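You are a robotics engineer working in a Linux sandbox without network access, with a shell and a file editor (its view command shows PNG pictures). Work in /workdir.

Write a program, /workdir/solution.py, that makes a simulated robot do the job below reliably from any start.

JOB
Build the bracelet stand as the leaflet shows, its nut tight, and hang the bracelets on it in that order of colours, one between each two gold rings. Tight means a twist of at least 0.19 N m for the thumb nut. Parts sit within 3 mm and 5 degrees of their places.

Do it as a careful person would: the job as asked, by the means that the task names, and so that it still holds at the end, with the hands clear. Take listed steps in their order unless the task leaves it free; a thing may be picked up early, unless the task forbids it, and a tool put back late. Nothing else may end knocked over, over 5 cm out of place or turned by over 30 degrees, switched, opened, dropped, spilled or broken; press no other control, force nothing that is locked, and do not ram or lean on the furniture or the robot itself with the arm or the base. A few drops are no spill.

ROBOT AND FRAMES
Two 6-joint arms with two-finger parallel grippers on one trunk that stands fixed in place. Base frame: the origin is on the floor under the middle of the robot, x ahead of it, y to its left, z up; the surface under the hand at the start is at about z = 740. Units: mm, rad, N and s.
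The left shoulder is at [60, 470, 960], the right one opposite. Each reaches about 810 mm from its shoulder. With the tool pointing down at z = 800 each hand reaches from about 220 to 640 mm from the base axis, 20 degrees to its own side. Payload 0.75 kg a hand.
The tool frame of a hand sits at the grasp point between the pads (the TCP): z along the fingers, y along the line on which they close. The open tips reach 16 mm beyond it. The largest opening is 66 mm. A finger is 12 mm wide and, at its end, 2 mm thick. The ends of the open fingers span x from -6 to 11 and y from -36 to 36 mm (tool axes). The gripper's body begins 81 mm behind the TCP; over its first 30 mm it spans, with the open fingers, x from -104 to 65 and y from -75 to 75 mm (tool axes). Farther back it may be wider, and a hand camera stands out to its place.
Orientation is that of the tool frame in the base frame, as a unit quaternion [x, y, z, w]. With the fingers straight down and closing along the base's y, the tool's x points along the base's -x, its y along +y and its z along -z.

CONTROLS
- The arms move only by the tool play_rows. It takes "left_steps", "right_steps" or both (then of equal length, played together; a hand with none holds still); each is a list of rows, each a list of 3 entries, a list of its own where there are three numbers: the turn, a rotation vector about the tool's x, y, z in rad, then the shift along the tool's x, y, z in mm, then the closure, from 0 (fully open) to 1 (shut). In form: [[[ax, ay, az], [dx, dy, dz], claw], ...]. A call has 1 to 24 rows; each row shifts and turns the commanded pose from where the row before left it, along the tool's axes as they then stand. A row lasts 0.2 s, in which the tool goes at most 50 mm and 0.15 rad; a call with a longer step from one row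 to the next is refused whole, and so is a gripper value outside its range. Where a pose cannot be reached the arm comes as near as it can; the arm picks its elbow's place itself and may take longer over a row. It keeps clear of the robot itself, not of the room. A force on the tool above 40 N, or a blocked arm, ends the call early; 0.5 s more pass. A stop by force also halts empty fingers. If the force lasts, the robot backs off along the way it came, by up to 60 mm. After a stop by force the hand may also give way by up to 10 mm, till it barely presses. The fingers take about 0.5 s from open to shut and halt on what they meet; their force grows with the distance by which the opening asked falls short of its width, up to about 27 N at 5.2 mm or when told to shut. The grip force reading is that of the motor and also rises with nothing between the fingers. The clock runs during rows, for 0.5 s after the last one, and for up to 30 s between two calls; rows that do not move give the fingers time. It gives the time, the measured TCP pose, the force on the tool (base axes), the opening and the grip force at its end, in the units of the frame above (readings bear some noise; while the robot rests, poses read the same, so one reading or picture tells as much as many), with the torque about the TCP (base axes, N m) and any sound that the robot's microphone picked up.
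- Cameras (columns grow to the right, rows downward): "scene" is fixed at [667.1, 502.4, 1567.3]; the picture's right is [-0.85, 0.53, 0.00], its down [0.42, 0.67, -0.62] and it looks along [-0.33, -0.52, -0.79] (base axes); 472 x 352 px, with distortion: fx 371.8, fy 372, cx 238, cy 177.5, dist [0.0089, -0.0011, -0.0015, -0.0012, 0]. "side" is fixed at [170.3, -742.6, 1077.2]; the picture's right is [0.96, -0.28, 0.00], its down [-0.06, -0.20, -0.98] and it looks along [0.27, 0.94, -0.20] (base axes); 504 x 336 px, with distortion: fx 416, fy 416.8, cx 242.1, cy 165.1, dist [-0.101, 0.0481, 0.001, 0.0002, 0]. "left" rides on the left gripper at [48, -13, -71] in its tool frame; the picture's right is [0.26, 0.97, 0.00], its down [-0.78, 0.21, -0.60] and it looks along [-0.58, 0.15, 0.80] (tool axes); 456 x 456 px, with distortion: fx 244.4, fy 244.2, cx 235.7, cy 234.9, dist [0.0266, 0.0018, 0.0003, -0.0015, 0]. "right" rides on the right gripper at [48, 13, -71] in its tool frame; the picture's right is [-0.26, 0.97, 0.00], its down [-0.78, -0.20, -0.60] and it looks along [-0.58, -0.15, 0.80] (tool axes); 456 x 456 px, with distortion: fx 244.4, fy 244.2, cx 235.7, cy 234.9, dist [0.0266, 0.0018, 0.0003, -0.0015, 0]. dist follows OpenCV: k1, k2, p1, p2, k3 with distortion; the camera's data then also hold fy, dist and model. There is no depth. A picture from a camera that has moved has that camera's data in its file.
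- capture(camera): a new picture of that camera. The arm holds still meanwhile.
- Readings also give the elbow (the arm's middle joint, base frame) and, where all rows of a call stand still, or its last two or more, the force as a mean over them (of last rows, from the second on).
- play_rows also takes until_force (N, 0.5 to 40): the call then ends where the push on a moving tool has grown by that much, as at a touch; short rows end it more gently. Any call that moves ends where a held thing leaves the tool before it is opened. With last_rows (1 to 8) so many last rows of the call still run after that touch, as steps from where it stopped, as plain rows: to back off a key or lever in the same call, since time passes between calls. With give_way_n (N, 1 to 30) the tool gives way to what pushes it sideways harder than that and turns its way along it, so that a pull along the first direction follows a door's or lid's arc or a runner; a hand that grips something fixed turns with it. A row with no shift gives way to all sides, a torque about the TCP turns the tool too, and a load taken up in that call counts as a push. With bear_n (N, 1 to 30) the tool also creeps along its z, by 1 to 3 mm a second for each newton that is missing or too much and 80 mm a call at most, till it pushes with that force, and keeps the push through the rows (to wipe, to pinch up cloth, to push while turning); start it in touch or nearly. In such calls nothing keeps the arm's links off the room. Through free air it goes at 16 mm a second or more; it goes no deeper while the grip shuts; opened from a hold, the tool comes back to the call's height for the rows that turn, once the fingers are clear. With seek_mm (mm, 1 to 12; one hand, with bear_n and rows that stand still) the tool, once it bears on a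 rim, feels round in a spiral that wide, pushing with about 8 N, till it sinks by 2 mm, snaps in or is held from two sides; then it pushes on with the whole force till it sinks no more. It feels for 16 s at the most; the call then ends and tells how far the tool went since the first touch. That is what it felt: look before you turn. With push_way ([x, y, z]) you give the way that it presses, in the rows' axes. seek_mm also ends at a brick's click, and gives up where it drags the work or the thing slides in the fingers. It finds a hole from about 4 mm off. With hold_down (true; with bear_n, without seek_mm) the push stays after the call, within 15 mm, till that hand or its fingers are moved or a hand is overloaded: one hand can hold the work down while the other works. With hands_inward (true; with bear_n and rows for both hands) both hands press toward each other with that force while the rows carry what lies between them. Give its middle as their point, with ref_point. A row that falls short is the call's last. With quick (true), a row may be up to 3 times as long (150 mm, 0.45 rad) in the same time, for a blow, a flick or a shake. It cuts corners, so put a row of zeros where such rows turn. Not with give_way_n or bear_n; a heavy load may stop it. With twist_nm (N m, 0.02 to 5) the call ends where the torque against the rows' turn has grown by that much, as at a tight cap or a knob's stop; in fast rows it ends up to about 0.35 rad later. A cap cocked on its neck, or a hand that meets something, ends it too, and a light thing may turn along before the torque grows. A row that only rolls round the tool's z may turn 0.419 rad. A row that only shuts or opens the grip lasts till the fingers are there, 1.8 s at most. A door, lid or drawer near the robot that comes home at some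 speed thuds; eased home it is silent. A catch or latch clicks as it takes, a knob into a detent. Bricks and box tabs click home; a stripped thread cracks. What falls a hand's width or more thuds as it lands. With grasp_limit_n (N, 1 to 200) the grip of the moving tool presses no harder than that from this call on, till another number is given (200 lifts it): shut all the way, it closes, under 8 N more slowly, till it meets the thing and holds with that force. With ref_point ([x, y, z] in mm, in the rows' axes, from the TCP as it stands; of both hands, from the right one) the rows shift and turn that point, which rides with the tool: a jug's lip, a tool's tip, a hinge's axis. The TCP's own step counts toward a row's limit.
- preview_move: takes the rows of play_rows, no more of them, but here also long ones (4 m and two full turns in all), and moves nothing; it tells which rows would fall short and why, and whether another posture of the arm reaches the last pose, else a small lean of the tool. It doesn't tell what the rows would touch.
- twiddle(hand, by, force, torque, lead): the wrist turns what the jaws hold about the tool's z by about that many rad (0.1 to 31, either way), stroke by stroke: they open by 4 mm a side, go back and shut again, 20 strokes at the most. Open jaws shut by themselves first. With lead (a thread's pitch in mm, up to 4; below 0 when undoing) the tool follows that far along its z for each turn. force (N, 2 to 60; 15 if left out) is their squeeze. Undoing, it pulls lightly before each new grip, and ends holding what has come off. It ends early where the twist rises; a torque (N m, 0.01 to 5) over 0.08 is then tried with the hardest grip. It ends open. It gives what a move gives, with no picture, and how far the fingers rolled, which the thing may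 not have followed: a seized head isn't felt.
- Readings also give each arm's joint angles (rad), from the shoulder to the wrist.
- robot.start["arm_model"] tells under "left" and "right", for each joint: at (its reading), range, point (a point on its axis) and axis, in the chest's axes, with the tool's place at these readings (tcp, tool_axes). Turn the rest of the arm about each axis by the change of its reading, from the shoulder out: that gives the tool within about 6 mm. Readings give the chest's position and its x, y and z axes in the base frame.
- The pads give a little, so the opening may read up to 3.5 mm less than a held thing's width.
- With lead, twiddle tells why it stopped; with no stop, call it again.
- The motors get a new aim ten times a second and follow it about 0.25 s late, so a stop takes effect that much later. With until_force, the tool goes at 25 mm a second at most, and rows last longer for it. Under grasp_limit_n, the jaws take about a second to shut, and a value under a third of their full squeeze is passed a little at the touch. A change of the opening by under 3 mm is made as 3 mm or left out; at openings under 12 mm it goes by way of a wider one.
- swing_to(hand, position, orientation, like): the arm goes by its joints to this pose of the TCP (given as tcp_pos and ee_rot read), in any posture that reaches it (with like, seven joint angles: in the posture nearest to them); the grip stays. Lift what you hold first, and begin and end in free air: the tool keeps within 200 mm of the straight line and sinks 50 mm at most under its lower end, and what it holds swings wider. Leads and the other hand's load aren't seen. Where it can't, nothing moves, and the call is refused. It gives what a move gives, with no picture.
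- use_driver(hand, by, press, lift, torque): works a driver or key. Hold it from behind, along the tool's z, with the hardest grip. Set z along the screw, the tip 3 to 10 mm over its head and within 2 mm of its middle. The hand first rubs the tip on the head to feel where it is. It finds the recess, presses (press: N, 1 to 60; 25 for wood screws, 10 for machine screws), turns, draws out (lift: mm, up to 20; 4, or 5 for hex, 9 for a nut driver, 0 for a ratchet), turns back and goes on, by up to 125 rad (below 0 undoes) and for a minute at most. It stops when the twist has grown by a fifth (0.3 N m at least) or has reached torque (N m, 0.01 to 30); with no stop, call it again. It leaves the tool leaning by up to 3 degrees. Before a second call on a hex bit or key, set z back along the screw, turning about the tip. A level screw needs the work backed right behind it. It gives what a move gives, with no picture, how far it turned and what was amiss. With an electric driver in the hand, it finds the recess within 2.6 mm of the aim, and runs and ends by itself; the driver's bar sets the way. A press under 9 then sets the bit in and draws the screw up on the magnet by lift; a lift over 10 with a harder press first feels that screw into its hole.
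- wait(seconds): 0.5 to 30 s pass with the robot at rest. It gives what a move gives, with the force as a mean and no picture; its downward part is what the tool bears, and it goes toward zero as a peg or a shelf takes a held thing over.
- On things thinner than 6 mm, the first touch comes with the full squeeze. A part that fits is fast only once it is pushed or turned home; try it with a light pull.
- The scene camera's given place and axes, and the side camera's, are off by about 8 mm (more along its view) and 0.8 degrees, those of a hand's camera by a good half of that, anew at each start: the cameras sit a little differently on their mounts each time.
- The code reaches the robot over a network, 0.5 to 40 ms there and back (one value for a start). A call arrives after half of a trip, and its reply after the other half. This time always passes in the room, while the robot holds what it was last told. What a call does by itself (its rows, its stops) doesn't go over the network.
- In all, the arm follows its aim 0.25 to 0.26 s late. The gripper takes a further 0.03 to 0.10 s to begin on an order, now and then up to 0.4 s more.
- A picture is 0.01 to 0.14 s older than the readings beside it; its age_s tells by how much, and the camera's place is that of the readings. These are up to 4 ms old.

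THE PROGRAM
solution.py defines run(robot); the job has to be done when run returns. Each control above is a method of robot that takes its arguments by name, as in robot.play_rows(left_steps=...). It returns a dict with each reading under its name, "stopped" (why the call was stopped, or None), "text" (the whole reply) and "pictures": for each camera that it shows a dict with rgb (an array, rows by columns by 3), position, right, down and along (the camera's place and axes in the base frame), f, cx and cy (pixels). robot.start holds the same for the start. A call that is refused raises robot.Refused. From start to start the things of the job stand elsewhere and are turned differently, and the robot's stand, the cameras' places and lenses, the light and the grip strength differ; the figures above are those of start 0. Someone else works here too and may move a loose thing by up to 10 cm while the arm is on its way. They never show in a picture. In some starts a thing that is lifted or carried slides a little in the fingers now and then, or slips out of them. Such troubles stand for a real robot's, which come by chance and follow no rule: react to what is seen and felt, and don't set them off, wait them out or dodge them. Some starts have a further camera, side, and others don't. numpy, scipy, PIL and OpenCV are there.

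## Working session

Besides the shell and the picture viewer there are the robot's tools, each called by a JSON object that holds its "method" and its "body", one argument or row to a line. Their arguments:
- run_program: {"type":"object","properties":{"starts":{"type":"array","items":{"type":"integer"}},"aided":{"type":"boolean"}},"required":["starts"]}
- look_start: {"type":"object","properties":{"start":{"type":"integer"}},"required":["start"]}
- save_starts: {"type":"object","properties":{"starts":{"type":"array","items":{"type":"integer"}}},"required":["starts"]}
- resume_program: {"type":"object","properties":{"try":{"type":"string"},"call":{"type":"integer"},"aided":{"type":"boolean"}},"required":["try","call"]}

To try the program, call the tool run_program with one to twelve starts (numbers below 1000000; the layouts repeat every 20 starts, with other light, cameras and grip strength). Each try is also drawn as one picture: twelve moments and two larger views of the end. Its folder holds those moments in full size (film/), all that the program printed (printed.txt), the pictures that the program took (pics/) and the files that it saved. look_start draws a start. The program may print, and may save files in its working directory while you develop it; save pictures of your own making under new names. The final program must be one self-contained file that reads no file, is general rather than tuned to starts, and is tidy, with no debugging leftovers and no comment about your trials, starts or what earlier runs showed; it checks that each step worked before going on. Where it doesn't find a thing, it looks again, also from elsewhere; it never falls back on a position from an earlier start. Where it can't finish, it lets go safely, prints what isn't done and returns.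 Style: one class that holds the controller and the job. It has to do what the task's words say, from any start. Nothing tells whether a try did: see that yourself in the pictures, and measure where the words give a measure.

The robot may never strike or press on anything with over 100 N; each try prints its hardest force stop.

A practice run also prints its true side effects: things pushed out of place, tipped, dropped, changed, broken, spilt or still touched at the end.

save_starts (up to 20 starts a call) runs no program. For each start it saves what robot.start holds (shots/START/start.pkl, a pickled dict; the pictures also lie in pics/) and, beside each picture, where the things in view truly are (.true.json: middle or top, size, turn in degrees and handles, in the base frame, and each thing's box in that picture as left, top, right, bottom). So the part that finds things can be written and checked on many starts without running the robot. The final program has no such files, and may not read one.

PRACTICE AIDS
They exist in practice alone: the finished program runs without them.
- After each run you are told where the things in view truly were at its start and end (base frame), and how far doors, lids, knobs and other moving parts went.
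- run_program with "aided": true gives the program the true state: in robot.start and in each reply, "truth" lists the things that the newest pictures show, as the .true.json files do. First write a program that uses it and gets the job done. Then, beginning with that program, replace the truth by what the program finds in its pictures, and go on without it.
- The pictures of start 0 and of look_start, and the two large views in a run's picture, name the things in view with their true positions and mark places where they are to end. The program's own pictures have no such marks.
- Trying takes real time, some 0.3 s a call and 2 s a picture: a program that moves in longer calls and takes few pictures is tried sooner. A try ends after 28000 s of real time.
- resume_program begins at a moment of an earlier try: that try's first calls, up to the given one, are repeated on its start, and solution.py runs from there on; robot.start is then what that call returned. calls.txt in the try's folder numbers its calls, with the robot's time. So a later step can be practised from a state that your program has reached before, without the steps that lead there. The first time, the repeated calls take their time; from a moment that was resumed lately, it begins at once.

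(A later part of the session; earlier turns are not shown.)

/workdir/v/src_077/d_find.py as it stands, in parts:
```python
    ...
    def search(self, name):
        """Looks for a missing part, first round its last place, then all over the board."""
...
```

```bash
cd /workdir && cmp solution.py v/final_077.py && echo same && du -sh runs && cat dev/rp.py && cat dev/rp7.py && cat dev/b.sh && cat dev/core.py && cat dev/debug.py
```

```text
same
3.3G	runs
from core import *
import json,sys
from PIL import Image
def load(run,f):
    j=json.load(open('/workdir/runs/%s/pics/%s.json'%(run,f))); j['rgb']=np.array(Image.open('/workdir/runs/%s/pics/%s.png'%(run,f)).convert('RGB')); return j
def feed(b,st,run,f,calls=1):
    h=f.split('_')[1]; pic=load(run,f)
    m0=inverse(pose(st[h+'_tcp_pos'],Rotation.from_quat(st[h+'_ee_rot']).as_matrix()))@camera_pose(st['pictures'][h])
    q=joint_angles(h,camera_pose(pic)@inverse(m0)); before=b.read_joints(h)
    b.reading[h+'_joint angles']=np.insert(q*JOINT_SIGNS[h],2,0)
    if calls:
        kept=0.95*np.exp(-norm(q-before)/0.5); b.fade(h+' sway',kept,None,SWAY); b.loosen(h+' zero',SWAY*(1-kept**2)*.02)
        for name,seat in b.seats.items(): b.fade(name,0.8**calls,*seat)
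    b.capture=lambda c:dict(pic,camera=h+' camera'); b.fits=[]; return h
if __name__=='__main__':
  st=pickle.load(open('/workdir/runs/059_start101/start.pkl','rb'))
  for seed in range(4):
    b,pic=restore('/workdir/runs/059_start101/p106.pkl'); b.random=np.random.default_rng(seed); b.flush=lambda:0; ims=[]
    for f,slack,calls in (('290_left',3,1),('294_left',3,3),('297_left',3,0),('298_right',3,2),('300_left',.5,1),('301_right',.5,0),('303_left',.5,1),('304_right',.5,0)):
        h=feed(b,st,'058_start101',f,calls); b.look(h,'nut',slack=slack)
        print(f,b.P('nut','bar')[:3],b.P('nut','left')[:3],b.P('bar','foot')[:3],' '.join('%s:%.2f/%d/%.0f'%(n,f.share,f.count,getattr(f,'surprise',0)) for n,f in b.fits if f))
        ims.append(cv2.resize(overlay(b,b.picture,b.fits),(456,456),interpolation=cv2.INTER_AREA))
    print()
    cv2.imwrite('/workdir/v/a%d.png'%seed,np.vstack([np.hstack(ims[:4]),np.hstack(ims[4:])])[...,::-1])
from rp import *
import glob,re
st=pickle.load(open('/workdir/runs/075_start318/start.pkl','rb'))
n0=int(re.findall(r'pic (\d+)',open('/workdir/runs/075_start318/log.txt').read().split('PICK post')[1])[0])
FS=[f.split('/')[-1][:-4] for f in sorted(glob.glob('/workdir/runs/074_start318/pics/*.png'))]
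def twist(v): a=v[1,:3]; return round(float(np.arctan2(a[1],a[0])/DEG%90),1)
def go(upto,loud=True,wide=True,seed=1):
    b,pic=restore('/workdir/runs/075_start318/p%03d.pkl'%n0); b.flush=lambda:0; b.note=lambda *a:0; b.robot=SimpleNamespace(start=st); b.reading['right_gripper_width']=45; b.random=np.random.default_rng(seed)
    for f in FS:
        k=int(f[:3])
        if not 29<=k<=upto: continue
        h=feed(b,st,'074_start318',f,1 if k<46 or 'right' in f else 0)
        if 'left' in f:
            feed(b,st,'074_start318','%03d_right'%(k+1),1); feed(b,st,'074_start318',f,k==46)
        if k==36: b.reading['right_gripper_width']=24.1; b.shake_up(h); b.attach('post',h); b.loosen('post',spread(1,160/186))
        if k in (56,67,77,87,97,107,111): b.shake_up('right')
        if k==111: b.reading['right_gripper_width']=17
        r=b.look(h,'post',slack=3 if k in(29,39,42,46,47) else 1 if k<40 else .5); fits=dict(b.fits); w=''
        if wide and k>=36:
            f2=b.fit(b.picture,'post',spread(1,(1,1,6)),3); w=twist(inverse(b.relative('right',b.picture['camera'])[0])@f2.pose),round(f2.share,2)
        if loud: print(f[:5],r['post'],b.P('post','foot'),'tw',twist(b.value['post']),'sd',round(np.sqrt(b.doubt('post','foot')[5,5])/DEG,2),'wide',*w,' '.join('%s:%.2f/%d/%.0f'%(n[:3],f.share,f.count,getattr(f,'surprise',0)) for n,f in fits.items() if f and n!='board'))
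    return b
if __name__=='__main__': go(112)
#!/bin/sh
# b.sh experiment.py : builds solution.py from the sources, the debug class and an experiment
cd /workdir
cat src/a_*.py src/b_*.py src/c_*.py $(ls src/[d-y]_*.py 2>/dev/null) dev/debug.py > dev/core.py
[ -n "$1" ] && cat dev/core.py dev/$1 > solution.py
exit 0
"""Builds the bracelet stand and hangs the bracelets on it.

The arms are soft and their readings are off, so all fine work goes by sight: models of the parts
are fitted to the edges in the hand cameras' pictures, and a Kalman filter turns these fits into the
poses of the parts and of the hands. While one hand joins two parts, the other watches from aside.

Units are mm, rad, N and s. Yaws, pitches, headings and dips are in degrees.
"""
from contextlib import suppress
from functools import partial
from itertools import product
from operator import itemgetter
from types import SimpleNamespace

import cv2
import numpy as np
from numpy.linalg import norm
from scipy.linalg import block_diag
from scipy.ndimage import gaussian_filter1d
from scipy.optimize import linear_sum_assignment
from scipy.sparse.csgraph import dijkstra
from scipy.spatial import ConvexHull, KDTree
from scipy.spatial.transform import Rotation

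# ---------------------------------------------------------------- poses (4 x 4 matrices)

UP = np.array([0., 0., 1.])
DEG = np.pi / 180


def pose(place=(0, 0, 0), axes=np.eye(3)):
    matrix = np.eye(4)
    matrix[:3, :3], matrix[:3, 3] = axes, place
    return matrix


def cross_matrix(v):
    return np.array([[0, -v[2], v[1]], [v[2], 0, -v[0]], [-v[1], v[0], 0]])


def turn(*vector):
    """The rotation matrix of a rotation vector."""
    angle = norm(vector) + 1e-12
    k = cross_matrix(vector) / angle
    return np.eye(3) + np.sin(angle) * k + (1 - np.cos(angle)) * k @ k


def inverse(a):
    return pose(-a[:3, :3].T @ a[:3, 3], a[:3, :3].T)


def motion(vector):
    """The pose of a six-vector: a shift and a rotation vector."""
    return pose(vector[:3], turn(*vector[3:]))


def between(a, b):
    """The six-vector that leads from pose a to pose b, in the axes of a."""
    step = inverse(a) @ b
    return np.r_[step[:3, 3], Rotation.from_matrix(step[:3, :3]).as_rotvec()]


def apply(a, points):
    return np.asarray(points, float) @ a[:3, :3].T + a[:3, 3]


def adjoint(a):
    """Takes six-vectors from the axes of a pose to those in which it is given."""
    axes = a[:3, :3]
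    return np.block([[axes, cross_matrix(a[:3, 3]) @ axes], [np.zeros((3, 3)), axes]])


def raised(a, height):
    return pose(UP * height) @ a


def behind(tool, distance):
    """A tool pose drawn back along its fingers."""
    return tool @ pose(-UP * distance)


def spun(degrees):
    return pose(axes=turn(0, 0, degrees * DEG))


def yaw_of(a, axis=0):
    """The heading of an axis of a pose, in degrees."""
    return np.arctan2(a[1, axis], a[0, axis]) / DEG


def unit(v):
    return v / (norm(v, axis=-1, keepdims=True) + 1e-12)


def tool_axes(yaw, pitch, roll=0):
    """Fingers leaning from straight down by pitch, toward yaw, then rolled. In degrees."""
    return (turn(0, 0, yaw * DEG) @ turn(0, -pitch * DEG, 0) @ np.diag([-1., 1., -1.])
            @ turn(0, 0, roll * DEG))


def spread(shift, angle):
    """The covariance of a pose, from standard deviations in mm and degrees."""
    return np.diag(np.r_[np.ones(3) * shift, np.ones(3) * angle * DEG] ** 2)


# ---------------------------------------------------------------- the arms

HANDS = ('left', 'right')
SIDE = {'left': 1, 'right': -1}
OTHER = {'left': 'right', 'right': 'left'}
SHOULDER = {hand: np.array([60., 470. * SIDE[hand], 960.]) for hand in HANDS}
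JOINT_SIGNS = {'left': np.array([-1, 1, 1, -1, 1, -1]), 'right': np.ones(6)}
JOINT_LOW = np.array([-3.0, -1.78, 0.06, -3.0, 0.12, -3.0])
JOINT_HIGH = np.array([3.0, 1.21, 3.05, 3.0, 2.17, 3.0])
UPPER_ARM = np.array([60., 0., 300.])
FOREARM = 300.
WRIST_TO_TCP = 199.8
EASY_STRETCH = 596.  # beyond it the arm is so straight that it follows its aim poorly
WIDEST = 66.
PINCH = np.array([4., 0., 15.])  # where the fingertips meet, in the tool's axes


def chain(hand, q):
    """The tool's pose at the joint angles q, each joint's axis, and a point on each axis."""
    waist = turn(0, 0, q[0])
    upper, lower = waist @ turn(0, q[1], 0), waist @ turn(0, q[1] + q[2], 0)
    rolled = lower @ turn(0, 0, q[3])
    tool = rolled @ turn(0, q[4], 0) @ turn(0, 0, q[5])
    elbow = SHOULDER[hand] + upper @ UPPER_ARM
    wrist = elbow + lower[:, 2] * FOREARM
    axes = np.array([UP, waist[:, 1], waist[:, 1], lower[:, 2], rolled[:, 1], tool[:, 2]])
    points = np.array([SHOULDER[hand], SHOULDER[hand], elbow, wrist, wrist, wrist])
    return pose(wrist + tool[:, 2] * WRIST_TO_TCP, tool), axes, points


def screws(hand, q):
    """The twist in the base frame that each joint gives, as columns."""
    _, axes, points = chain(hand, q)
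    return np.c_[np.cross(points, axes), axes].T


def stretch(hand, tool):
    """How far the wrist is from the shoulder."""
    return norm(apply(tool, [0, 0, -WRIST_TO_TCP]) - SHOULDER[hand])


def joint_angles(hand, tool):
    """The joint angles for a tool pose, or None. The wrist always bends the same way, because the
    arm cannot be led through the posture in which it is straight."""
    wrist = apply(tool, [0, 0, -WRIST_TO_TCP]) - SHOULDER[hand]
    span, upper = norm(wrist), norm(UPPER_ARM)
    if not 150 < span < 603:
        return None
    waist, lean = np.arctan2(wrist[1], wrist[0]), np.arccos(wrist[2] / span)
    shoulder = (lean - np.arccos((upper ** 2 + span ** 2 - FOREARM ** 2) / (2 * upper * span))
                - np.arctan2(UPPER_ARM[0], UPPER_ARM[2]))
    forearm = lean + np.arccos((FOREARM ** 2 + span ** 2 - upper ** 2) / (2 * FOREARM * span))
    rest = (turn(0, 0, waist) @ turn(0, forearm, 0)).T @ tool[:3, :3]
    q = np.array([waist, shoulder, forearm - shoulder, np.arctan2(rest[1, 2], rest[0, 2]),
                  np.arccos(np.clip(rest[2, 2], -1, 1)), np.arctan2(rest[2, 1], -rest[2, 0])])
    return q if np.all((JOINT_LOW < q) & (q < JOINT_HIGH)) else None


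def spare_angle(q):
    """How far the joints keep from their limits."""
    return np.minimum(q - JOINT_LOW, JOINT_HIGH - q).min()


def reaching(hand, tool):
    """Joint angles that bring the fingertips to their place in a tool pose. Where the arm is a
    little too short for it, the tool leans."""
    for _ in range(3):
        wrist = -PINCH - WRIST_TO_TCP * UP
        lever = np.cross(wrist, unit(apply(inverse(tool), SHOULDER[hand]) - PINCH - wrist))
        angle = np.clip((stretch(hand, tool) - 602) / (norm(lever) + 1), 0, 3 * DEG)
        tool = tool @ pose(PINCH, turn(*unit(lever) * angle)) @ pose(-PINCH)
    q = joint_angles(hand, tool)
    if q is None:
        raise RuntimeError('a place is out of reach')
    return q


def weight_torques(hand, q):
    """About what the arm's own weight asks of each joint (N m)."""
    tool, axes, points = chain(hand, q)
    shoulder, elbow, wrist = points[1:4]
    links = ((0.8, 0.3 * shoulder + 0.7 * elbow, 2), (0.75, 0.45 * elbow + 0.55 * wrist, 3),
             (0.95, apply(tool, [-12, 0, -125]), 6))
    torques = np.zeros(6)
    for mass, centre, joints in links:
        lever = centre - points[:joints]
        torques[:joints] += 9.81e-3 * mass * (lever[:, 0] * axes[:joints, 1]
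                                              - lever[:, 1] * axes[:joints, 0])
    return torques


# ---------------------------------------------------------------- shapes

PLANES = 14
BEAD_RADIUS, RING_RADIUS, BEADS = 4.8, 32.7, 20


def corners(x, y, z):
    """The corners of a box. Each extent is a pair of limits or a half width."""
    return np.array(list(product(*[e if np.ndim(e) else (-e, e) for e in (x, y, z)])), float)


def box_edges(x, y, z, bottom=True):
    c = corners(x, y, z)
    return [(c[i], c[i | bit]) for i in range(8) for bit in (1, 2, 4)
            if not i & bit and (bottom or (i | bit) & 1)]


def outline(points):
    return list(zip(points, np.roll(points, -1, axis=0)))


def rectangle(x, y, z):
    return outline(corners(x, y, (z, z))[[0, 2, 6, 4]])


def circle(radius, axis, at, count=24):
    """Points round the y (1) or z (2) axis, at a place along it."""
    angles = np.arange(count) * 2 * np.pi / count
    return np.insert(radius * np.c_[np.cos(angles), np.sin(angles)], axis, at, axis=1)


def drum(radius, axis, start, end):
    """The corners of a prism that stands for a cylinder."""
    return np.vstack([circle(radius, axis, start, 12), circle(radius, axis, end, 12)])


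def around(centre, half):
    return centre - half, centre + half


def skin(points, spacing):
    """Points on the surface of the convex hull of points."""
    found = [points]
    for triangle in points[ConvexHull(points).simplices]:
        n = int(norm(triangle - np.roll(triangle, 1, axis=0), axis=1).max() / spacing) + 1
        found.append(np.array([(i, j, n - i - j) for i in range(n + 1)
                               for j in range(n + 1 - i)]) @ triangle / n)
    found = np.vstack(found)
    return found[np.unique(np.round(found / spacing), axis=0, return_index=True)[1].tolist()
                 + list(range(len(points)))]


def shape(solids=(), edges=(), rods=(), beads=(), spacing=6):
    """A rigid thing: convex solids and beads that hide and collide, and what a camera sees of it.

    Edges are pairs of points; rods (two points and a radius) and beads show their outlines."""
    beads = np.reshape(beads, (-1, 3))
    planes = np.tile([0, 0, 0, -1e6], (len(solids) + len(beads), PLANES, 1))
    centres = [(points.min(0) + points.max(0)) / 2 for points in solids]
    for k, points in enumerate(solids):
        faces = np.unique(ConvexHull(points).equations.round(4), axis=0)
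        planes[k, :len(faces)] = faces
    radii = [norm(points - centre, axis=1).max() for points, centre in zip(solids, centres)]
    points = [skin(points, spacing) for points in solids]
    points += [beads + BEAD_RADIUS * way for way in np.r_[np.eye(3), -np.eye(3)]]
    points = np.vstack(points)
    return SimpleNamespace(planes=planes, centres=np.array(centres + list(beads)),
                           radii=np.array(radii + [BEAD_RADIUS] * len(beads)),
                           size=norm(np.ptp(points, axis=0)),
                           middle=(points.min(0) + points.max(0)) / 2,
                           points=points, edges=np.reshape(edges, (-1, 2, 3)),
                           rods=[(np.array(a), np.array(b), r) for a, b, r in rods], beads=beads)


def lookalikes(thing):
    """The turns about a shape's middle that leave its bounding box as it is."""
    extent = np.ptp(thing.points, axis=0)
    return [pose(thing.middle, axes) @ pose(-thing.middle)
            for axes in Rotation.create_group('O').as_matrix()
            if np.allclose(abs(axes) @ extent, extent, atol=1)]


# ---------------------------------------------------------------- the kit

# The board's origin is on its mat, the foot's at the mouth of its hole, the post's at its lower
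# end, and that of every other part in its middle. Foot, post and bar come in the board's holders,
# and the bracelets in the slots of its racks, where each stands on two of its beads.
TABLE = -12.
FOOT_HEIGHT, HOLE_DEPTH = 26., 20.
SHAFT_TOP, TENON_TOP, STUD_TOP = 135., 173., 185.
GOLD_RINGS = (23., 55., 87., 119.)
NUT_SEAT, HANGING = 28., -8.
RACK_X, RACK_TOP, RING_HEIGHT = -8., 28., 40.
SLOTS = [pose((RACK_X, y, RING_HEIGHT), turn(0, np.pi / BEADS, 0))
         for y in (145, 195, 245, -145, -195, -245)]
< truncated lines 348-2388 >
...e,fx=2,fy=2,interpolation=cv2.INTER_CUBIC); y=14
    for name,fit in fits:
        if name!='fingers' and name in b.shapes:
            at=b.relative(name,picture['camera'])[0]
            P=b.visible_contour(picture,name,at)[0]
            for u in project(picture,apply(at,P))*2+.5: cv2.circle(im,(int(round(u[0])),int(round(u[1]))),1,(0,255,0) if fit and fit.share>.42 else (255,0,0),-1)
        if fit: cv2.putText(im,'%s %.2f n%d s%.0f'%(name,fit.share,fit.count,getattr(fit,'surprise',0)),(4,y),0,.55,(255,255,0),1); y+=18
    return im
class Enough(BaseException): pass
class Counted:
    def __init__(s,robot): s.r=robot; s.start=robot.start; s.calls=0; s.Refused=robot.Refused
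    def __getattr__(s,n):
        def f(**k):
            s.calls+=1; return getattr(s.r,n)(**k)
        return f
def resume(robot,path):
    st=pickle.load(open(os.path.dirname(path)+'/start.pkl','rb')); d=pickle.loads(zlib.decompress(open(path,'rb').read())); b=object.__new__(Debug); b.__dict__.update(d)
    b.shapes={n:SHAPES[n] for n in d['names']}; b.fits=[]; b.pic=None; b.moves=[]; b.t0=time.process_time()
    b.robot=Counted(robot); b.robot.start=st; b.robot.calls=d['calls']
    print('resumed at',d['calls'],b.reading['clock'],robot.start.get('clock')); return b
class Debug(StandBuilder):
    loud=False; cap=3500; real=9000
    def mark(s,name):
        s.flush(); s.calls=s.robot.calls; s.say('MARK',name,'call',s.calls); open(name+'.mark','wb').write(zlib.compress(s.state()))
        if not os.path.exists('start.pkl'): pickle.dump(s.robot.start,open('start.pkl','wb'))
    def __init__(s,robot):
        if hasattr(robot,'Refused'): robot=Counted(robot)
        s.n=0; s.fits=[]; s.pic=None; s.truth={}; s.moves=[]; s.t0=time.process_time(); s.keep=True
        super().__init__(robot)
        for o in robot.start.get('truth',[]): s.truth[o['name']]=o
    def say(s,*a):
        s.note(*a)
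        if s.loud or a[0] in ('LOST','TROUBLE'): print('[%6.1f]'%s.reading['clock'],*a)
    def note(s,*a): print('[%6.1f]'%s.reading['clock'],*a,file=open('log.txt','a'))
    def note_fit(s,picture,name,fit): s.fits.append((name,fit))
    def state(s): return pickle.dumps({k:v for k,v in s.__dict__.items() if k not in('robot','fits','pic','moves','shapes','reading','picture')}|{'troubles':[],'names':list(s.shapes),'reading':{k:v for k,v in s.reading.items() if k!='pictures'}})
    def flush(s):
        if s.pic is not None:
            cv2.imwrite('o%03d.jpg'%s.n,overlay(s,s.pic,s.fits)[...,::-1],[cv2.IMWRITE_JPEG_QUALITY,60])
            s.note('  pic',s.n,s.pic['camera'][:5],' '.join('%s:%.2f/%d/%.0f,%.0f'%(n,f.share,f.count,getattr(f,'surprise',0),getattr(f,'surprise2',0)) for n,f in s.fits if f))
        s.pic=None; s.fits=[]
    def capture(s,camera):
        if s.reading['clock']>s.cap or time.time()-T0>s.real: raise Enough('cap')
        s.flush(); r=s.robot.capture(camera=camera); s.n+=1
        s.pic=dict(r['pictures'][camera],camera=camera+' camera'); s.truths=r.get('truth') or []
        for o in s.truths: s.truth[o['name']]=o
        if s.keep: pickle.dump((dict(s.pic,rgb=cv2.imencode('.jpg',s.pic['rgb'],[cv2.IMWRITE_JPEG_QUALITY,97,cv2.IMWRITE_JPEG_SAMPLING_FACTOR,cv2.IMWRITE_JPEG_SAMPLING_FACTOR_444])[1]),zlib.compress(s.state(),1),s.truths),open('p%03d.pkl'%s.n,'wb'))
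        return s.pic
    def look(s,hand,*a,**k):
        r=super().look(hand,*a,**k); s.flush(); return r
    def play(s,hand,rows,**o):
        s.flush()
        try: super().play(hand,rows,**o)
        finally:
            t=s.reading['text']
            for line in t.split('\n'):
                if not line.startswith(('left_','right_','clock','chest','stops so far','left joints allow','right joints allow')): s.say('  TEXT',line)
    def follow(s,hand,path,**o):
        g=path[-1]-s.joint_error(hand,path[-1]); super().follow(hand,path,**o); q=s.read_joints(hand); e=q-g; d=chain(hand,q)[0][:3,3]-chain(hand,q-e)[0][:3,3]
        s.moves.append((hand,q,e,o)); s.note('  move',hand[0],len(path),s.where(hand)[:3,3].round(),'e',(e*1000).round(),d,'F',s.reading[hand+'_force']); return e
    def learn_lag(s,hand,q,way,error,distance):
        pickle.dump((hand,q,way,error,distance,s.lag_at(hand,q,way)),open('lags.pkl','ab')); super().learn_lag(hand,q,way,error,distance)
    def P(s,n,base): return np.round(between(np.eye(4),s.relative(n,base)[0])/[1,1,1,DEG,DEG,DEG],2).tolist()
    def skew(s,n):
        a=s.relative(n,'bar')[0][:3,1]; a=a*np.sign(a[1]); return [round(float(-a[0]/DEG),1),round(float(a[2]/DEG),1)]
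    def T(s,n=None):
        T=s.reading.get('truth') or getattr(s,'truths',[])
        if not T: return ''
        if n:
            o=min((o for o in T if o['name']=='bead bracelet'),key=lambda o:norm(o['centre']-s.where(n)[:3,3]),default={}); return 'true',o.get('centre'),o.get('yaw'),o.get('tilt'),s.truth.get('velvet bar',{}).get('yaw')
        return 'true',[s.truth.get(n,{}).get('yaw') for n in('thumb nut','velvet bar','square post','marble foot')]
    def cheat(s):
        B=np.array(s.truth['bracelet board']['centre']); s.add('board',pose((B[0],B[1],752)),spread((3,3,1),(.1,.1,.5)),None,SHAPES['board'])
        for n,p in ON_BOARD.items(): s.add(n,pose(p),spread((1,1,.2),(.3,.3,1)),'board',SHAPES[n])
        for n,t in (('sleeve','square sleeve'),('nut','thumb nut')):
            o=s.truth[t]; s.add(n,inverse(s.where('board'))@pose(o['centre'],turn(0,0,o['yaw']*DEG)),spread((2,2,.5),(1,1,3)),'board',SHAPES[n])
        for n,y in zip(('blue','red','green','yellow','purple','orange'),SLOTS): s.add(n,y,spread((1.5,1,1),(3,8,2)),'board',SHAPES[n])
    def doubt(s,n,base): r=s.relative(n,base)[1]; return r@s.covariance@r.T
    def show(s,*names,base='board'):
        for n in names: s.say(n,'in',base,np.round(between(np.eye(4),s.relative(n,base)[0])/[1,1,1,DEG,DEG,DEG],2).tolist(),'sd',np.round(np.sqrt(np.diag(s.doubt(n,base)))/[1,1,1,DEG,DEG,DEG],2).tolist())
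def restore(path,cls=None):
    pic,state,truth=pickle.load(open(path,'rb')); pic['rgb']=cv2.imdecode(pic['rgb'],1); d=pickle.loads(zlib.decompress(state)); b=object.__new__(cls or Debug); b.__dict__.update(d)
    b.shapes={n:SHAPES[n] for n in d['names']}; b.fits=[]; b.pic=None; b.truths=truth
    return b,pic

def begin(robot):
    b=Debug(robot)
    for h in HANDS: b.find_fingers(dict(robot.start['pictures'][h],camera=h+' camera'))
    b.capture('scene'); b.pic=None
    b.cheat(); return b
def trial(b,job):
    try: job(b)
    except Enough as e: print('enough',e)
    except Exception as e: print('FAILED',repr(e),[f.name+':'+str(f.lineno) for f in traceback.extract_tb(e.__traceback__)])
    b.flush(); pickle.dump(b.moves,open('moves.pkl','wb')); print('cpu',time.process_time()-b.t0)
def survey(b):
    B=b.where('board')
    for h in HANDS: b.look(h)
    for h in HANDS:
        b.view(h,apply(B,[(20,100*SIDE[h],20)]),-35*SIDE[h],55,290)
        b.view(h,apply(B,[(60,30*SIDE[h],20)]),-45*SIDE[h],35,220)
        b.park(h)
def resume_snap(robot,path):
    calls=int([l for l in open(os.path.dirname(path)+'/calls.txt') if 'capture' in l][int(path[-7:-4])-1].split()[0])
    b,pic=restore(path); b.moves=[]; b.t0=time.process_time(); b.robot=Counted(robot); b.robot.start=pickle.load(open(os.path.dirname(path)+'/start.pkl','rb')); b.robot.calls=calls
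    print('resumed at',calls,b.reading['clock'],robot.start.get('clock')); return b

# ---- development only
import zlib, pickle, time, traceback, os
T0=time.time()
np.set_printoptions(linewidth=200,suppress=True,precision=1)
def overlay(b,picture,fits):
    im=picture['rgb'].copy(); im=cv2.resize(im,None,fx=2,fy=2,interpolation=cv2.INTER_CUBIC); y=14
    for name,fit in fits:
        if name!='fingers' and name in b.shapes:
            at=b.relative(name,picture['camera'])[0]
            P=b.visible_contour(picture,name,at)[0]
            for u in project(picture,apply(at,P))*2+.5: cv2.circle(im,(int(round(u[0])),int(round(u[1]))),1,(0,255,0) if fit and fit.share>.42 else (255,0,0),-1)
        if fit: cv2.putText(im,'%s %.2f n%d s%.0f'%(name,fit.share,fit.count,getattr(fit,'surprise',0)),(4,y),0,.55,(255,255,0),1); y+=18
    return im
class Enough(BaseException): pass
class Counted:
    def __init__(s,robot): s.r=robot; s.start=robot.start; s.calls=0; s.Refused=robot.Refused
    def __getattr__(s,n):
        def f(**k):
            s.calls+=1; return getattr(s.r,n)(**k)
        return f
def resume(robot,path):
    st=pickle.load(open(os.path.dirname(path)+'/start.pkl','rb')); d=pickle.loads(zlib.decompress(open(path,'rb').read())); b=object.__new__(Debug); b.__dict__.update(d)
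    b.shapes={n:SHAPES[n] for n in d['names']}; b.fits=[]; b.pic=None; b.moves=[]; b.t0=time.process_time()
    b.robot=Counted(robot); b.robot.start=st; b.robot.calls=d['calls']
    print('resumed at',d['calls'],b.reading['clock'],robot.start.get('clock')); return b
class Debug(StandBuilder):
    loud=False; cap=3500; real=9000
    def mark(s,name):
        s.flush(); s.calls=s.robot.calls; s.say('MARK',name,'call',s.calls); open(name+'.mark','wb').write(zlib.compress(s.state()))
        if not os.path.exists('start.pkl'): pickle.dump(s.robot.start,open('start.pkl','wb'))
    def __init__(s,robot):
        if hasattr(robot,'Refused'): robot=Counted(robot)
        s.n=0; s.fits=[]; s.pic=None; s.truth={}; s.moves=[]; s.t0=time.process_time(); s.keep=True
        super().__init__(robot)
        for o in robot.start.get('truth',[]): s.truth[o['name']]=o
    def say(s,*a):
        s.note(*a)
        if s.loud or a[0] in ('LOST','TROUBLE'): print('[%6.1f]'%s.reading['clock'],*a)
    def note(s,*a): print('[%6.1f]'%s.reading['clock'],*a,file=open('log.txt','a'))
    def note_fit(s,picture,name,fit): s.fits.append((name,fit))
    def state(s): return pickle.dumps({k:v for k,v in s.__dict__.items() if k not in('robot','fits','pic','moves','shapes','reading','picture')}|{'troubles':[],'names':list(s.shapes),'reading':{k:v for k,v in s.reading.items() if k!='pictures'}})
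    def flush(s):
        if s.pic is not None:
            cv2.imwrite('o%03d.jpg'%s.n,overlay(s,s.pic,s.fits)[...,::-1],[cv2.IMWRITE_JPEG_QUALITY,60])
            s.note('  pic',s.n,s.pic['camera'][:5],' '.join('%s:%.2f/%d/%.0f,%.0f'%(n,f.share,f.count,getattr(f,'surprise',0),getattr(f,'surprise2',0)) for n,f in s.fits if f))
        s.pic=None; s.fits=[]
    def capture(s,camera):
        if s.reading['clock']>s.cap or time.time()-T0>s.real: raise Enough('cap')
        s.flush(); r=s.robot.capture(camera=camera); s.n+=1
        s.pic=dict(r['pictures'][camera],camera=camera+' camera'); s.truths=r.get('truth') or []
        for o in s.truths: s.truth[o['name']]=o
        if s.keep: pickle.dump((dict(s.pic,rgb=cv2.imencode('.jpg',s.pic['rgb'],[cv2.IMWRITE_JPEG_QUALITY,97,cv2.IMWRITE_JPEG_SAMPLING_FACTOR,cv2.IMWRITE_JPEG_SAMPLING_FACTOR_444])[1]),zlib.compress(s.state(),1),s.truths),open('p%03d.pkl'%s.n,'wb'))
        return s.pic
    def look(s,hand,*a,**k):
        r=super().look(hand,*a,**k); s.flush(); return r
    def play(s,hand,rows,**o):
        s.flush()
        try: super().play(hand,rows,**o)
        finally:
            t=s.reading['text']
            for line in t.split('\n'):
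                if not line.startswith(('left_','right_','clock','chest','stops so far','left joints allow','right joints allow')): s.say('  TEXT',line)
    def follow(s,hand,path,**o):
        g=path[-1]-s.joint_error(hand,path[-1]); super().follow(hand,path,**o); q=s.read_joints(hand); e=q-g; d=chain(hand,q)[0][:3,3]-chain(hand,q-e)[0][:3,3]
        s.moves.append((hand,q,e,o)); s.note('  move',hand[0],len(path),s.where(hand)[:3,3].round(),'e',(e*1000).round(),d,'F',s.reading[hand+'_force']); return e
    def learn_lag(s,hand,q,way,error,distance):
        pickle.dump((hand,q,way,error,distance,s.lag_at(hand,q,way)),open('lags.pkl','ab')); super().learn_lag(hand,q,way,error,distance)
    def P(s,n,base): return np.round(between(np.eye(4),s.relative(n,base)[0])/[1,1,1,DEG,DEG,DEG],2).tolist()
    def skew(s,n):
        a=s.relative(n,'bar')[0][:3,1]; a=a*np.sign(a[1]); return [round(float(-a[0]/DEG),1),round(float(a[2]/DEG),1)]
    def T(s,n=None):
        T=s.reading.get('truth') or getattr(s,'truths',[])
        if not T: return ''
        if n:
            o=min((o for o in T if o['name']=='bead bracelet'),key=lambda o:norm(o['centre']-s.where(n)[:3,3]),default={}); return 'true',o.get('centre'),o.get('yaw'),o.get('tilt'),s.truth.get('velvet bar',{}).get('yaw')
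        return 'true',[s.truth.get(n,{}).get('yaw') for n in('thumb nut','velvet bar','square post','marble foot')]
    def cheat(s):
        B=np.array(s.truth['bracelet board']['centre']); s.add('board',pose((B[0],B[1],752)),spread((3,3,1),(.1,.1,.5)),None,SHAPES['board'])
        for n,p in ON_BOARD.items(): s.add(n,pose(p),spread((1,1,.2),(.3,.3,1)),'board',SHAPES[n])
        for n,t in (('sleeve','square sleeve'),('nut','thumb nut')):
            o=s.truth[t]; s.add(n,inverse(s.where('board'))@pose(o['centre'],turn(0,0,o['yaw']*DEG)),spread((2,2,.5),(1,1,3)),'board',SHAPES[n])
        for n,y in zip(('blue','red','green','yellow','purple','orange'),SLOTS): s.add(n,y,spread((1.5,1,1),(3,8,2)),'board',SHAPES[n])
    def doubt(s,n,base): r=s.relative(n,base)[1]; return r@s.covariance@r.T
    def show(s,*names,base='board'):
        for n in names: s.say(n,'in',base,np.round(between(np.eye(4),s.relative(n,base)[0])/[1,1,1,DEG,DEG,DEG],2).tolist(),'sd',np.round(np.sqrt(np.diag(s.doubt(n,base)))/[1,1,1,DEG,DEG,DEG],2).tolist())
def restore(path,cls=None):
    pic,state,truth=pickle.load(open(path,'rb')); pic['rgb']=cv2.imdecode(pic['rgb'],1); d=pickle.loads(zlib.decompress(state)); b=object.__new__(cls or Debug); b.__dict__.update(d)
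    b.shapes={n:SHAPES[n] for n in d['names']}; b.fits=[]; b.pic=None; b.truths=truth
    return b,pic

def begin(robot):
    b=Debug(robot)
    for h in HANDS: b.find_fingers(dict(robot.start['pictures'][h],camera=h+' camera'))
    b.capture('scene'); b.pic=None
    b.cheat(); return b
def trial(b,job):
    try: job(b)
    except Enough as e: print('enough',e)
    except Exception as e: print('FAILED',repr(e),[f.name+':'+str(f.lineno) for f in traceback.extract_tb(e.__traceback__)])
    b.flush(); pickle.dump(b.moves,open('moves.pkl','wb')); print('cpu',time.process_time()-b.t0)
def survey(b):
    B=b.where('board')
    for h in HANDS: b.look(h)
    for h in HANDS:
        b.view(h,apply(B,[(20,100*SIDE[h],20)]),-35*SIDE[h],55,290)
        b.view(h,apply(B,[(60,30*SIDE[h],20)]),-45*SIDE[h],35,220)
        b.park(h)
def resume_snap(robot,path):
    calls=int([l for l in open(os.path.dirname(path)+'/calls.txt') if 'capture' in l][int(path[-7:-4])-1].split()[0])
    b,pic=restore(path); b.moves=[]; b.t0=time.process_time(); b.robot=Counted(robot); b.robot.start=pickle.load(open(os.path.dirname(path)+'/start.pkl','rb')); b.robot.calls=calls
    print('resumed at',calls,b.reading['clock'],robot.start.get('clock')); return b
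```

View /workdir/runs/078_start352/film.png

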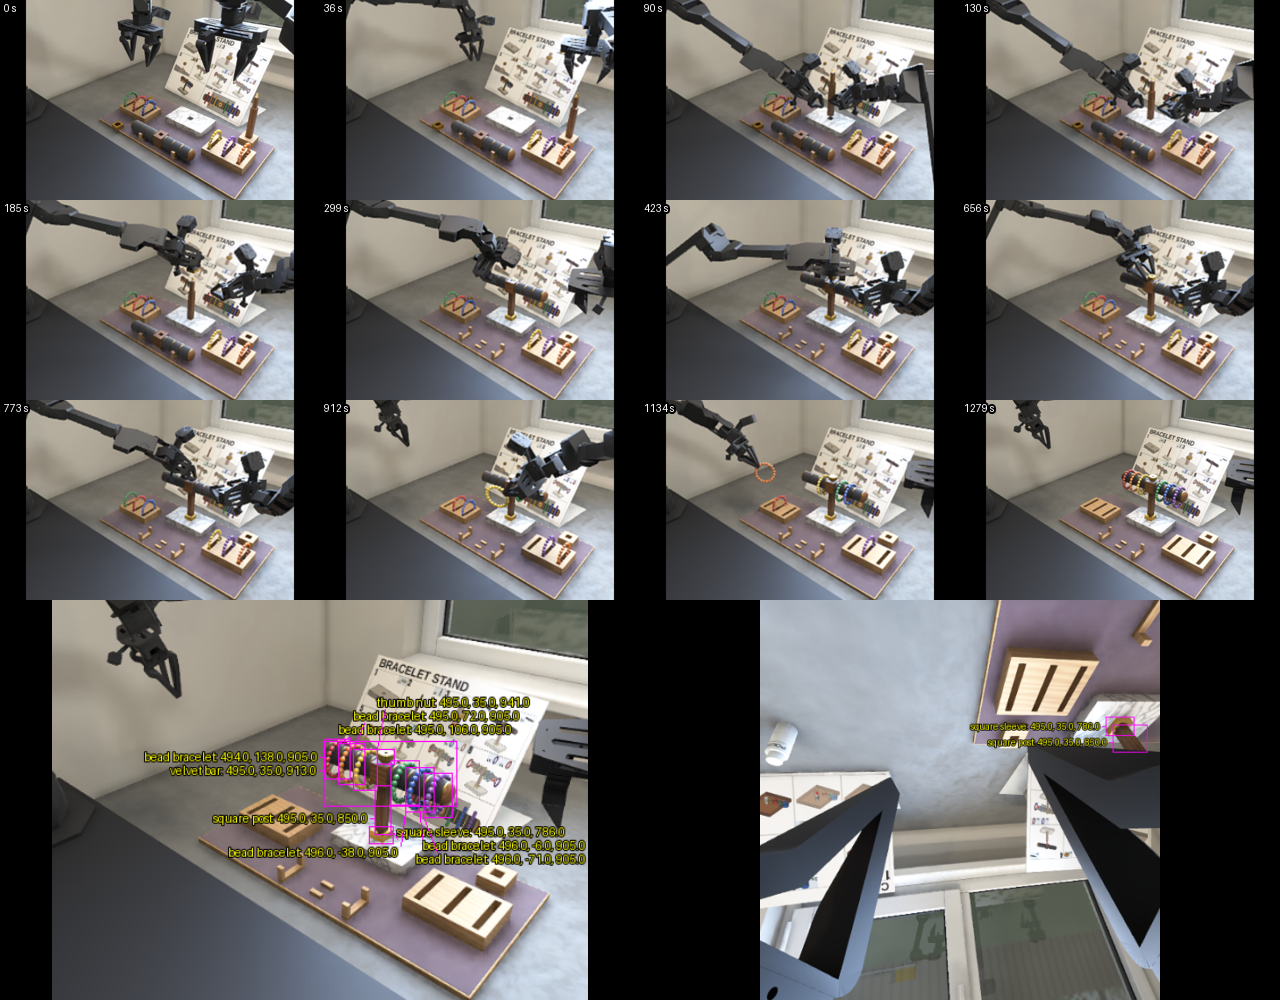

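```bash
cd /workdir && for d in runs/078_start35[03-9] runs/078_start36*; do rm -rf $d/pics; done; du -sh runs; grep -n "say(" src/f_job.py | cut -c1-220; grep -hE "HUNG|FINAL|CHECK" runs/076_start325/log.txt | cut -c1-250; cat dev/x_full.py; cat dev/x_br.py
```

```text
2.4G	runs
18:                    self.say('CAUGHT', name, self.P(name, ONTO[name]))
25:            self.say('HELD UP' if held_up else 'ASIDE', name, self.P(name, ONTO[name]))
39:            self.say('HOVER', name, self.P(name, ONTO[name]), aside)
44:            self.say('PECK', name, self.P(name, ONTO[name]))
48:            self.say('NOT IN', name, self.P(name, ONTO[name]))
60:            self.say('NO OBSERVER')
61:        self.say('OBSERVER', self.where(OTHER[hand])[:3, 3], self.where(OTHER[hand])[:3, 2] * 10)
92:            self.say('SEAT', name, self.P(name, ONTO[name]))
99:        self.say('LEFT', name, self.P(name, ONTO[name]))
135:        self.say('LEFT', name, self.P(name, ONTO[name]))
161:        self.say('STROKE', hand, first, last, pitch)
221:            self.say('stroke', reached, slow, self.P(name, 'bar')[2], self.P('bar', 'foot')[5], self.P('foot', 'board')[5], self.T())
231:        self.say('FOOT', self.P('foot', 'board'), round(self.askew(), 2), self.P('bar', 'foot'), self.T())
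254:            self.say('ASKEW', round(self.askew(), 2), self.P('bar', 'foot'), self.T())
286:        self.say('HUNG', name, seen, self.offset(name, course[-1]), self.skew(name), self.P('bar', 'foot')[5], self.T(name))
305:        self.say('CHECK', self.P('bar', 'foot'), [(self.offset(name, COURSES[name][-1]).round(1).tolist(), self.skew(name)) for name in BAYS])
370:                self.say('TROUBLE', name, trouble, [f.name + ':' + str(f.lineno) for f in traceback.extract_tb(trouble.__traceback__)][1:])
[1041.2] HUNG green True [0.4 0.5 0.3] [-0.2, -0.5] 0.16 ('true', [595.0, -3.0, 905.0], 179.0, 90, -90.0)
[1130.0] HUNG yellow True [-0.4  0.1  0.5] [0.0, -0.1] 1.02 ('true', [595.0, 74.0, 905.0], -180.0, 90, -90.0)
[1210.2] HUNG blue True [ 0.1 -0.5  0.6] [0.1, -0.9] -0.5 ('true', [594.0, -37.0, 905.0], 179.0, 89, -90.0)
[1306.8] HUNG orange True [ 0.6  1.7 -0. ] [0.9, 0.6] 1.55 ('true', [594.0, 109.0, 905.0], -179.0, 90, -90.0)
[1358.7] HUNG purple True [ 1.1 -0.4  0.6] [-0.2, -0.6] -1.14 ('true', [594.0, -70.0, 904.0], -3.0, 91, -90.0)
[1405.5] HUNG red True [ 0.8 -0.5  0.1] [-0.0, 1.4] 1.79 ('true', [596.0, 139.0, 905.0], 2.0, 90, -91.0)
[1423.8] CHECK [0.07, 0.26, 135.11, 0.14, 0.02, 0.46] [([-0.2, 0.5, 0.1], [-0.6, -0.3]), ([-0.1, -0.1, 0.2], [0.1, -0.1]), ([-0.2, -0.6, 0.2], [-0.7, -0.5]), ([-0.4, 2.2, -0.3], [1.2, 0.4]), ([-0.1, -0.7, 0.2], [-1.1, -0.1]), ([0.3, 0.5, -0.1], [0.9,
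def run(robot): trial(Debug(robot),lambda b:b.work())
def run(robot): trial(resume_snap(robot,'/workdir/runs/024_start3/p215.pkl','/workdir/runs/023_start3/stroke1.mark',415),job)
def rate(b,h,name,tools,op=30):
    return b.ease(h,tools,op,b.obstacles(h,but=(name,),postures=()))
def pickb(b,h,name,pitches):
    g=HOLDS[name][0]; W=b.where(name); solids=b.obstacles(h,but=(name,))
    R=[(min(b.ease(h,[W@S@g.tool@pose((0,0,-d)) for d in (0,55)],30,solids),25)-abs(np.arccos(-(W@S@g.tool)[2,2])/DEG-pitches)/10,k) for k,S in enumerate(SYMMETRIES[name])]
    e,k=max(R); b.say('pick',h,name,round(e),(W@SYMMETRIES[name][k]@g.tool)[:3,2]*10)
    b.reach(h,name,SYMMETRIES[name][k]@g.tool,30); b.grip(h,name,9.6); b.say('width',b.width(h)); b.show(name,base=h)
def tr(b): return [(o['centre'],o['yaw'],o['tilt']) for o in b.truths if 'bead' in o['name'] and o['centre'][2]>800]
def job(b):
    b.withdraw('left'); b.park('left'); b.park('right')
    b.attach('bar','foot'); b.attach('post','bar')
    pickb(b,'left','green',45)
    b.move('left',raised(b.where('left'),40),step=5); b.look('left','green',slack=3); b.show('green',base='left'); b.say(tr(b))
    b.travel('left',pose((370,45,1040),tool_axes(-90,65))); b.look('left','green',slack=3); b.show('green',base='left'); b.say(tr(b))
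    b.mark('held')
    pickb(b,'right','green',65); b.say(tr(b))
    b.set_opening('left',30); b.withdraw('left'); b.look('right','green',slack=3); b.show('green',base='right'); b.say(tr(b)); b.park('left')
    b.mark('handed')
    thread(b,'right','green')
def thread(b,h,name):
    s=SIDE[h]; solids=b.obstacles(h,but=(name,),postures=())
    at=lambda y,z,S:b.tool_for(name,b.where('bar')@pose((0,y,z))@S)
    R=[(min(b.ease(h,[at(160*s,0,S),at(BAYS[name],0,S),at(BAYS[name],-8,S)],30,solids),14)-abs(np.arccos(-at(0,0,S)[2,2])/DEG-65)/10,k) for k,S in enumerate(SYMMETRIES[name])]
    e,k=max(R); S=SYMMETRIES[name][k]; b.say('thread',e,at(0,0,S)[:3,2]*10)
    b.travel(h,at(170*s,0,S)); b.look(h,'bar',name,slack=2); b.say(b.P(name,'bar')[:3],tr(b))
    for y,z in ((145*s,0),(115*s,0),(BAYS[name],0),(BAYS[name],-7)):
        b.move(h,at(y,z,S),step=6); b.look(h,'bar',name,slack=2); b.say(y,z,b.P(name,'bar')[:3],tr(b))
    b.release(h,name,'bar',30); b.look(h,'bar',name,slack=2); b.say(b.P(name,'bar')[:3],tr(b))
    b.withdraw(h); b.look(h,'bar',name,slack=2); b.say(b.P(name,'bar')[:3],tr(b))
```

```bash
cd /workdir && cat > dev/hs.py <<'E'
import glob,re,numpy as np,sys
np.set_printoptions(precision=2,suppress=True,linewidth=200)
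B={'green':-39,'yellow':39,'blue':-71,'orange':71,'purple':-103,'red':103}
rows={n:[] for n in B}
for f in sorted(glob.glob('runs/*/log.txt')):
    if int(f[5:8])<int(sys.argv[1]): continue
    t=open(f).read(); st=int(re.search(r'start(\d+)',f).group(1)); y0=85 if st%20 in(6,7,18) else 35
    ft=re.findall(r'FOOT \[([^\]]*)\]',t)
    if not ft or abs(eval(ft[-1])[5])>1: continue
    ck=re.findall(r'CHECK \[[^\]]*\] (.*)',t)
    if not ck: continue
    ck=dict(zip(B,eval(ck[-1]))); out=[]
    for n in B:
        m=re.findall(r"HUNG %s \w+ \[([^\]]*)\].*'true', \[([^\]]*)\]"%n,t)
        if not m: continue
        est=[float(x) for x in m[-1][0].split()]; tr=eval(m[-1][1])
        rows[n].append((est[1],ck[n][0][1],tr[1]-y0-B[n],len(m))); out.append('%4.1f/%4.1f/%2d%s'%(*rows[n][-1][:3],' *'[len(m)>1]))
    if out: print(f[5:-8].ljust(13),' | '.join(out))
for n in B:
    a=np.array(rows[n]); print(n,len(a),'mean hung/check/true',a.mean(0),'sd',a.std(0)[:3],'true-check',(a[:,2]-a[:,1]).mean().round(2),(a[:,2]-a[:,1]).std().round(2))
E
python dev/hs.py 50
```

```text
064_start101   0.8/ 0.9/ 1  |  0.5/ 0.5/ 1  | -0.3/-0.6/-1  |  0.2/ 0.6/ 1  | -0.5/-1.4/-3  | -0.9/-0.4/ 0 
064_start17    0.3/ 0.6/ 1  |  0.4/ 0.5/ 1  | -0.3/-0.4/-1  | -0.6/-0.2/ 1  |  0.3/ 0.3/ 0  | -0.9/-0.2/ 1 
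064_start41    0.6/ 1.1/ 1* | -1.0/-1.0/-1  | -1.3/-1.3/-3  |  0.1/ 0.1/ 0  | -0.0/-0.6/-4  | -0.6/-0.1/ 0 
064_start56   -0.2/-0.0/ 0* |  0.1/ 0.0/ 0  |  0.4/ 0.2/ 0  | -0.0/-0.0/ 1  | -0.9/-1.7/-3  | -0.5/ 0.2/ 1 
064_start65    0.5/ 0.5/ 0  |  0.1/-0.3/ 0  |  0.3/ 0.2/ 0  |  0.3/ 0.6/ 1  | -0.5/-0.9/-2  |  0.1/ 1.0/ 1 
064_start91   -0.4/-0.2/ 0  |  0.5/ 0.4/ 1  |  0.4/ 0.4/-1  | -0.3/-0.1/ 0  | -0.5/-1.2/-3  |  0.2/ 0.7/ 2 
064_start92   -0.1/ 0.0/ 0  |  0.3/ 0.7/ 1  | -0.8/-1.0/-1  |  1.7/ 1.8/ 2  |  0.0/-0.6/-2  | -0.4/ 1.1/ 2 
064_start96    0.3/ 0.2/ 0  | -1.3/-1.2/ 0  |  0.4/ 0.4/ 0  | -0.3/-0.2/ 1  | -0.4/-1.0/-2  |  0.7/ 0.8/ 2 
065_start200  -0.2/ 0.1/ 0  | -0.4/-0.3/ 0  |  0.0/-0.1/-1  |  0.2/ 0.4/ 1  |  0.7/ 0.1/-1  | -0.9/-1.1/-1 
065_start202   0.4/ 0.7/ 0  |  0.1/ 0.1/ 0  | -0.2/-0.2/-1  |  0.3/ 0.3/ 1  | -0.0/-1.1/-2  |  0.4/ 1.0/ 1 
065_start203   0.3/ 0.3/ 0  | -0.7/-0.5/ 0  |  0.5/ 0.4/ 0  | -0.2/-0.2/ 0  |  0.8/ 0.2/-1  |  0.2/ 1.0/ 2 
065_start204   0.2/ 0.7/ 1  |  0.4/ 0.4/ 0  |  0.8/ 0.9/ 0  |  0.7/ 0.9/ 1  | -1.2/-0.7/-3* | -0.2/-0.6/ 0 
065_start205  -0.2/-0.1/ 0  | -0.2/-0.3/ 0  |  0.3/ 0.1/ 0  |  0.1/ 0.3/ 1  |  0.3/-0.4/-1  | -0.7/-0.3/ 0*
065_start206   0.5/ 0.4/ 0  |  0.2/ 0.1/ 0  |  0.5/ 0.5/ 0  |  0.0/-0.0/ 0  |  0.8/-0.1/-1  |  0.3/ 0.1/ 0 
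065_start207   0.3/ 0.9/ 0  |  0.0/ 0.0/ 0  | -0.3/-0.7/-1  |  0.8/ 1.1/ 2  |  0.7/-0.2/-2  |  0.8/ 0.5/ 1 
065_start208  -0.2/ 0.3/ 0  | -0.3/-0.6/ 0  | -0.4/-0.3/-1  | -0.0/ 0.1/ 1  | -0.5/-1.3/-3  | -0.1/ 0.6/ 1 
065_start209   0.6/ 0.7/ 1  |  0.2/ 0.2/ 0  |  0.2/ 0.2/ 0  | -0.7/-0.6/ 0  |  1.2/ 0.3/-1  | -0.6/ 0.1/ 0 
065_start210  -0.1/ 0.1/ 0  |  0.4/ 0.4/ 1  | -0.9/-1.1/-2  |  0.3/ 0.7/ 1  |  0.2/-0.4/-1  | -0.3/ 0.3/ 1 
065_start216   0.3/ 0.4/ 0  | -0.3/-0.5/ 0  | -0.9/-1.2/-2  |  0.4/ 0.4/ 1  |  0.2/ 0.6/ 0  |  0.6/ 1.1/ 2 
076_start318   0.0/ 0.3/ 0  |  0.1/ 0.1/ 0  |  0.2/ 0.2/ 0  | -0.4/-0.4/ 0  |  0.5/-0.1/-1  | -0.3/-0.3/ 0 
076_start325   0.5/ 0.5/ 1  |  0.1/-0.1/ 0  | -0.5/-0.6/-1  |  1.7/ 2.2/ 3  | -0.4/-0.7/-2  | -0.5/ 0.5/ 1 
green 21 mean hung/check/true [0.2  0.4  0.29 1.1 ] sd [0.33 0.35 0.45] true-check -0.11 0.35
yellow 21 mean hung/check/true [-0.04 -0.07  0.19  1.  ] sd [0.47 0.49 0.5 ] true-check 0.26 0.36
blue 21 mean hung/check/true [-0.09 -0.19 -0.76  1.  ] sd [0.55 0.61 0.81] true-check -0.57 0.42
orange 21 mean hung/check/true [0.2  0.37 0.9  1.  ] sd [0.61 0.68 0.75] true-check 0.53 0.37
purple 21 mean hung/check/true [ 0.04 -0.52 -1.81  1.05] sd [0.61 0.62 1.05] true-check -1.29 0.67
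red 21 mean hung/check/true [-0.17  0.29  0.81  1.05] sd [0.52 0.61 0.85] true-check 0.52 0.43
```

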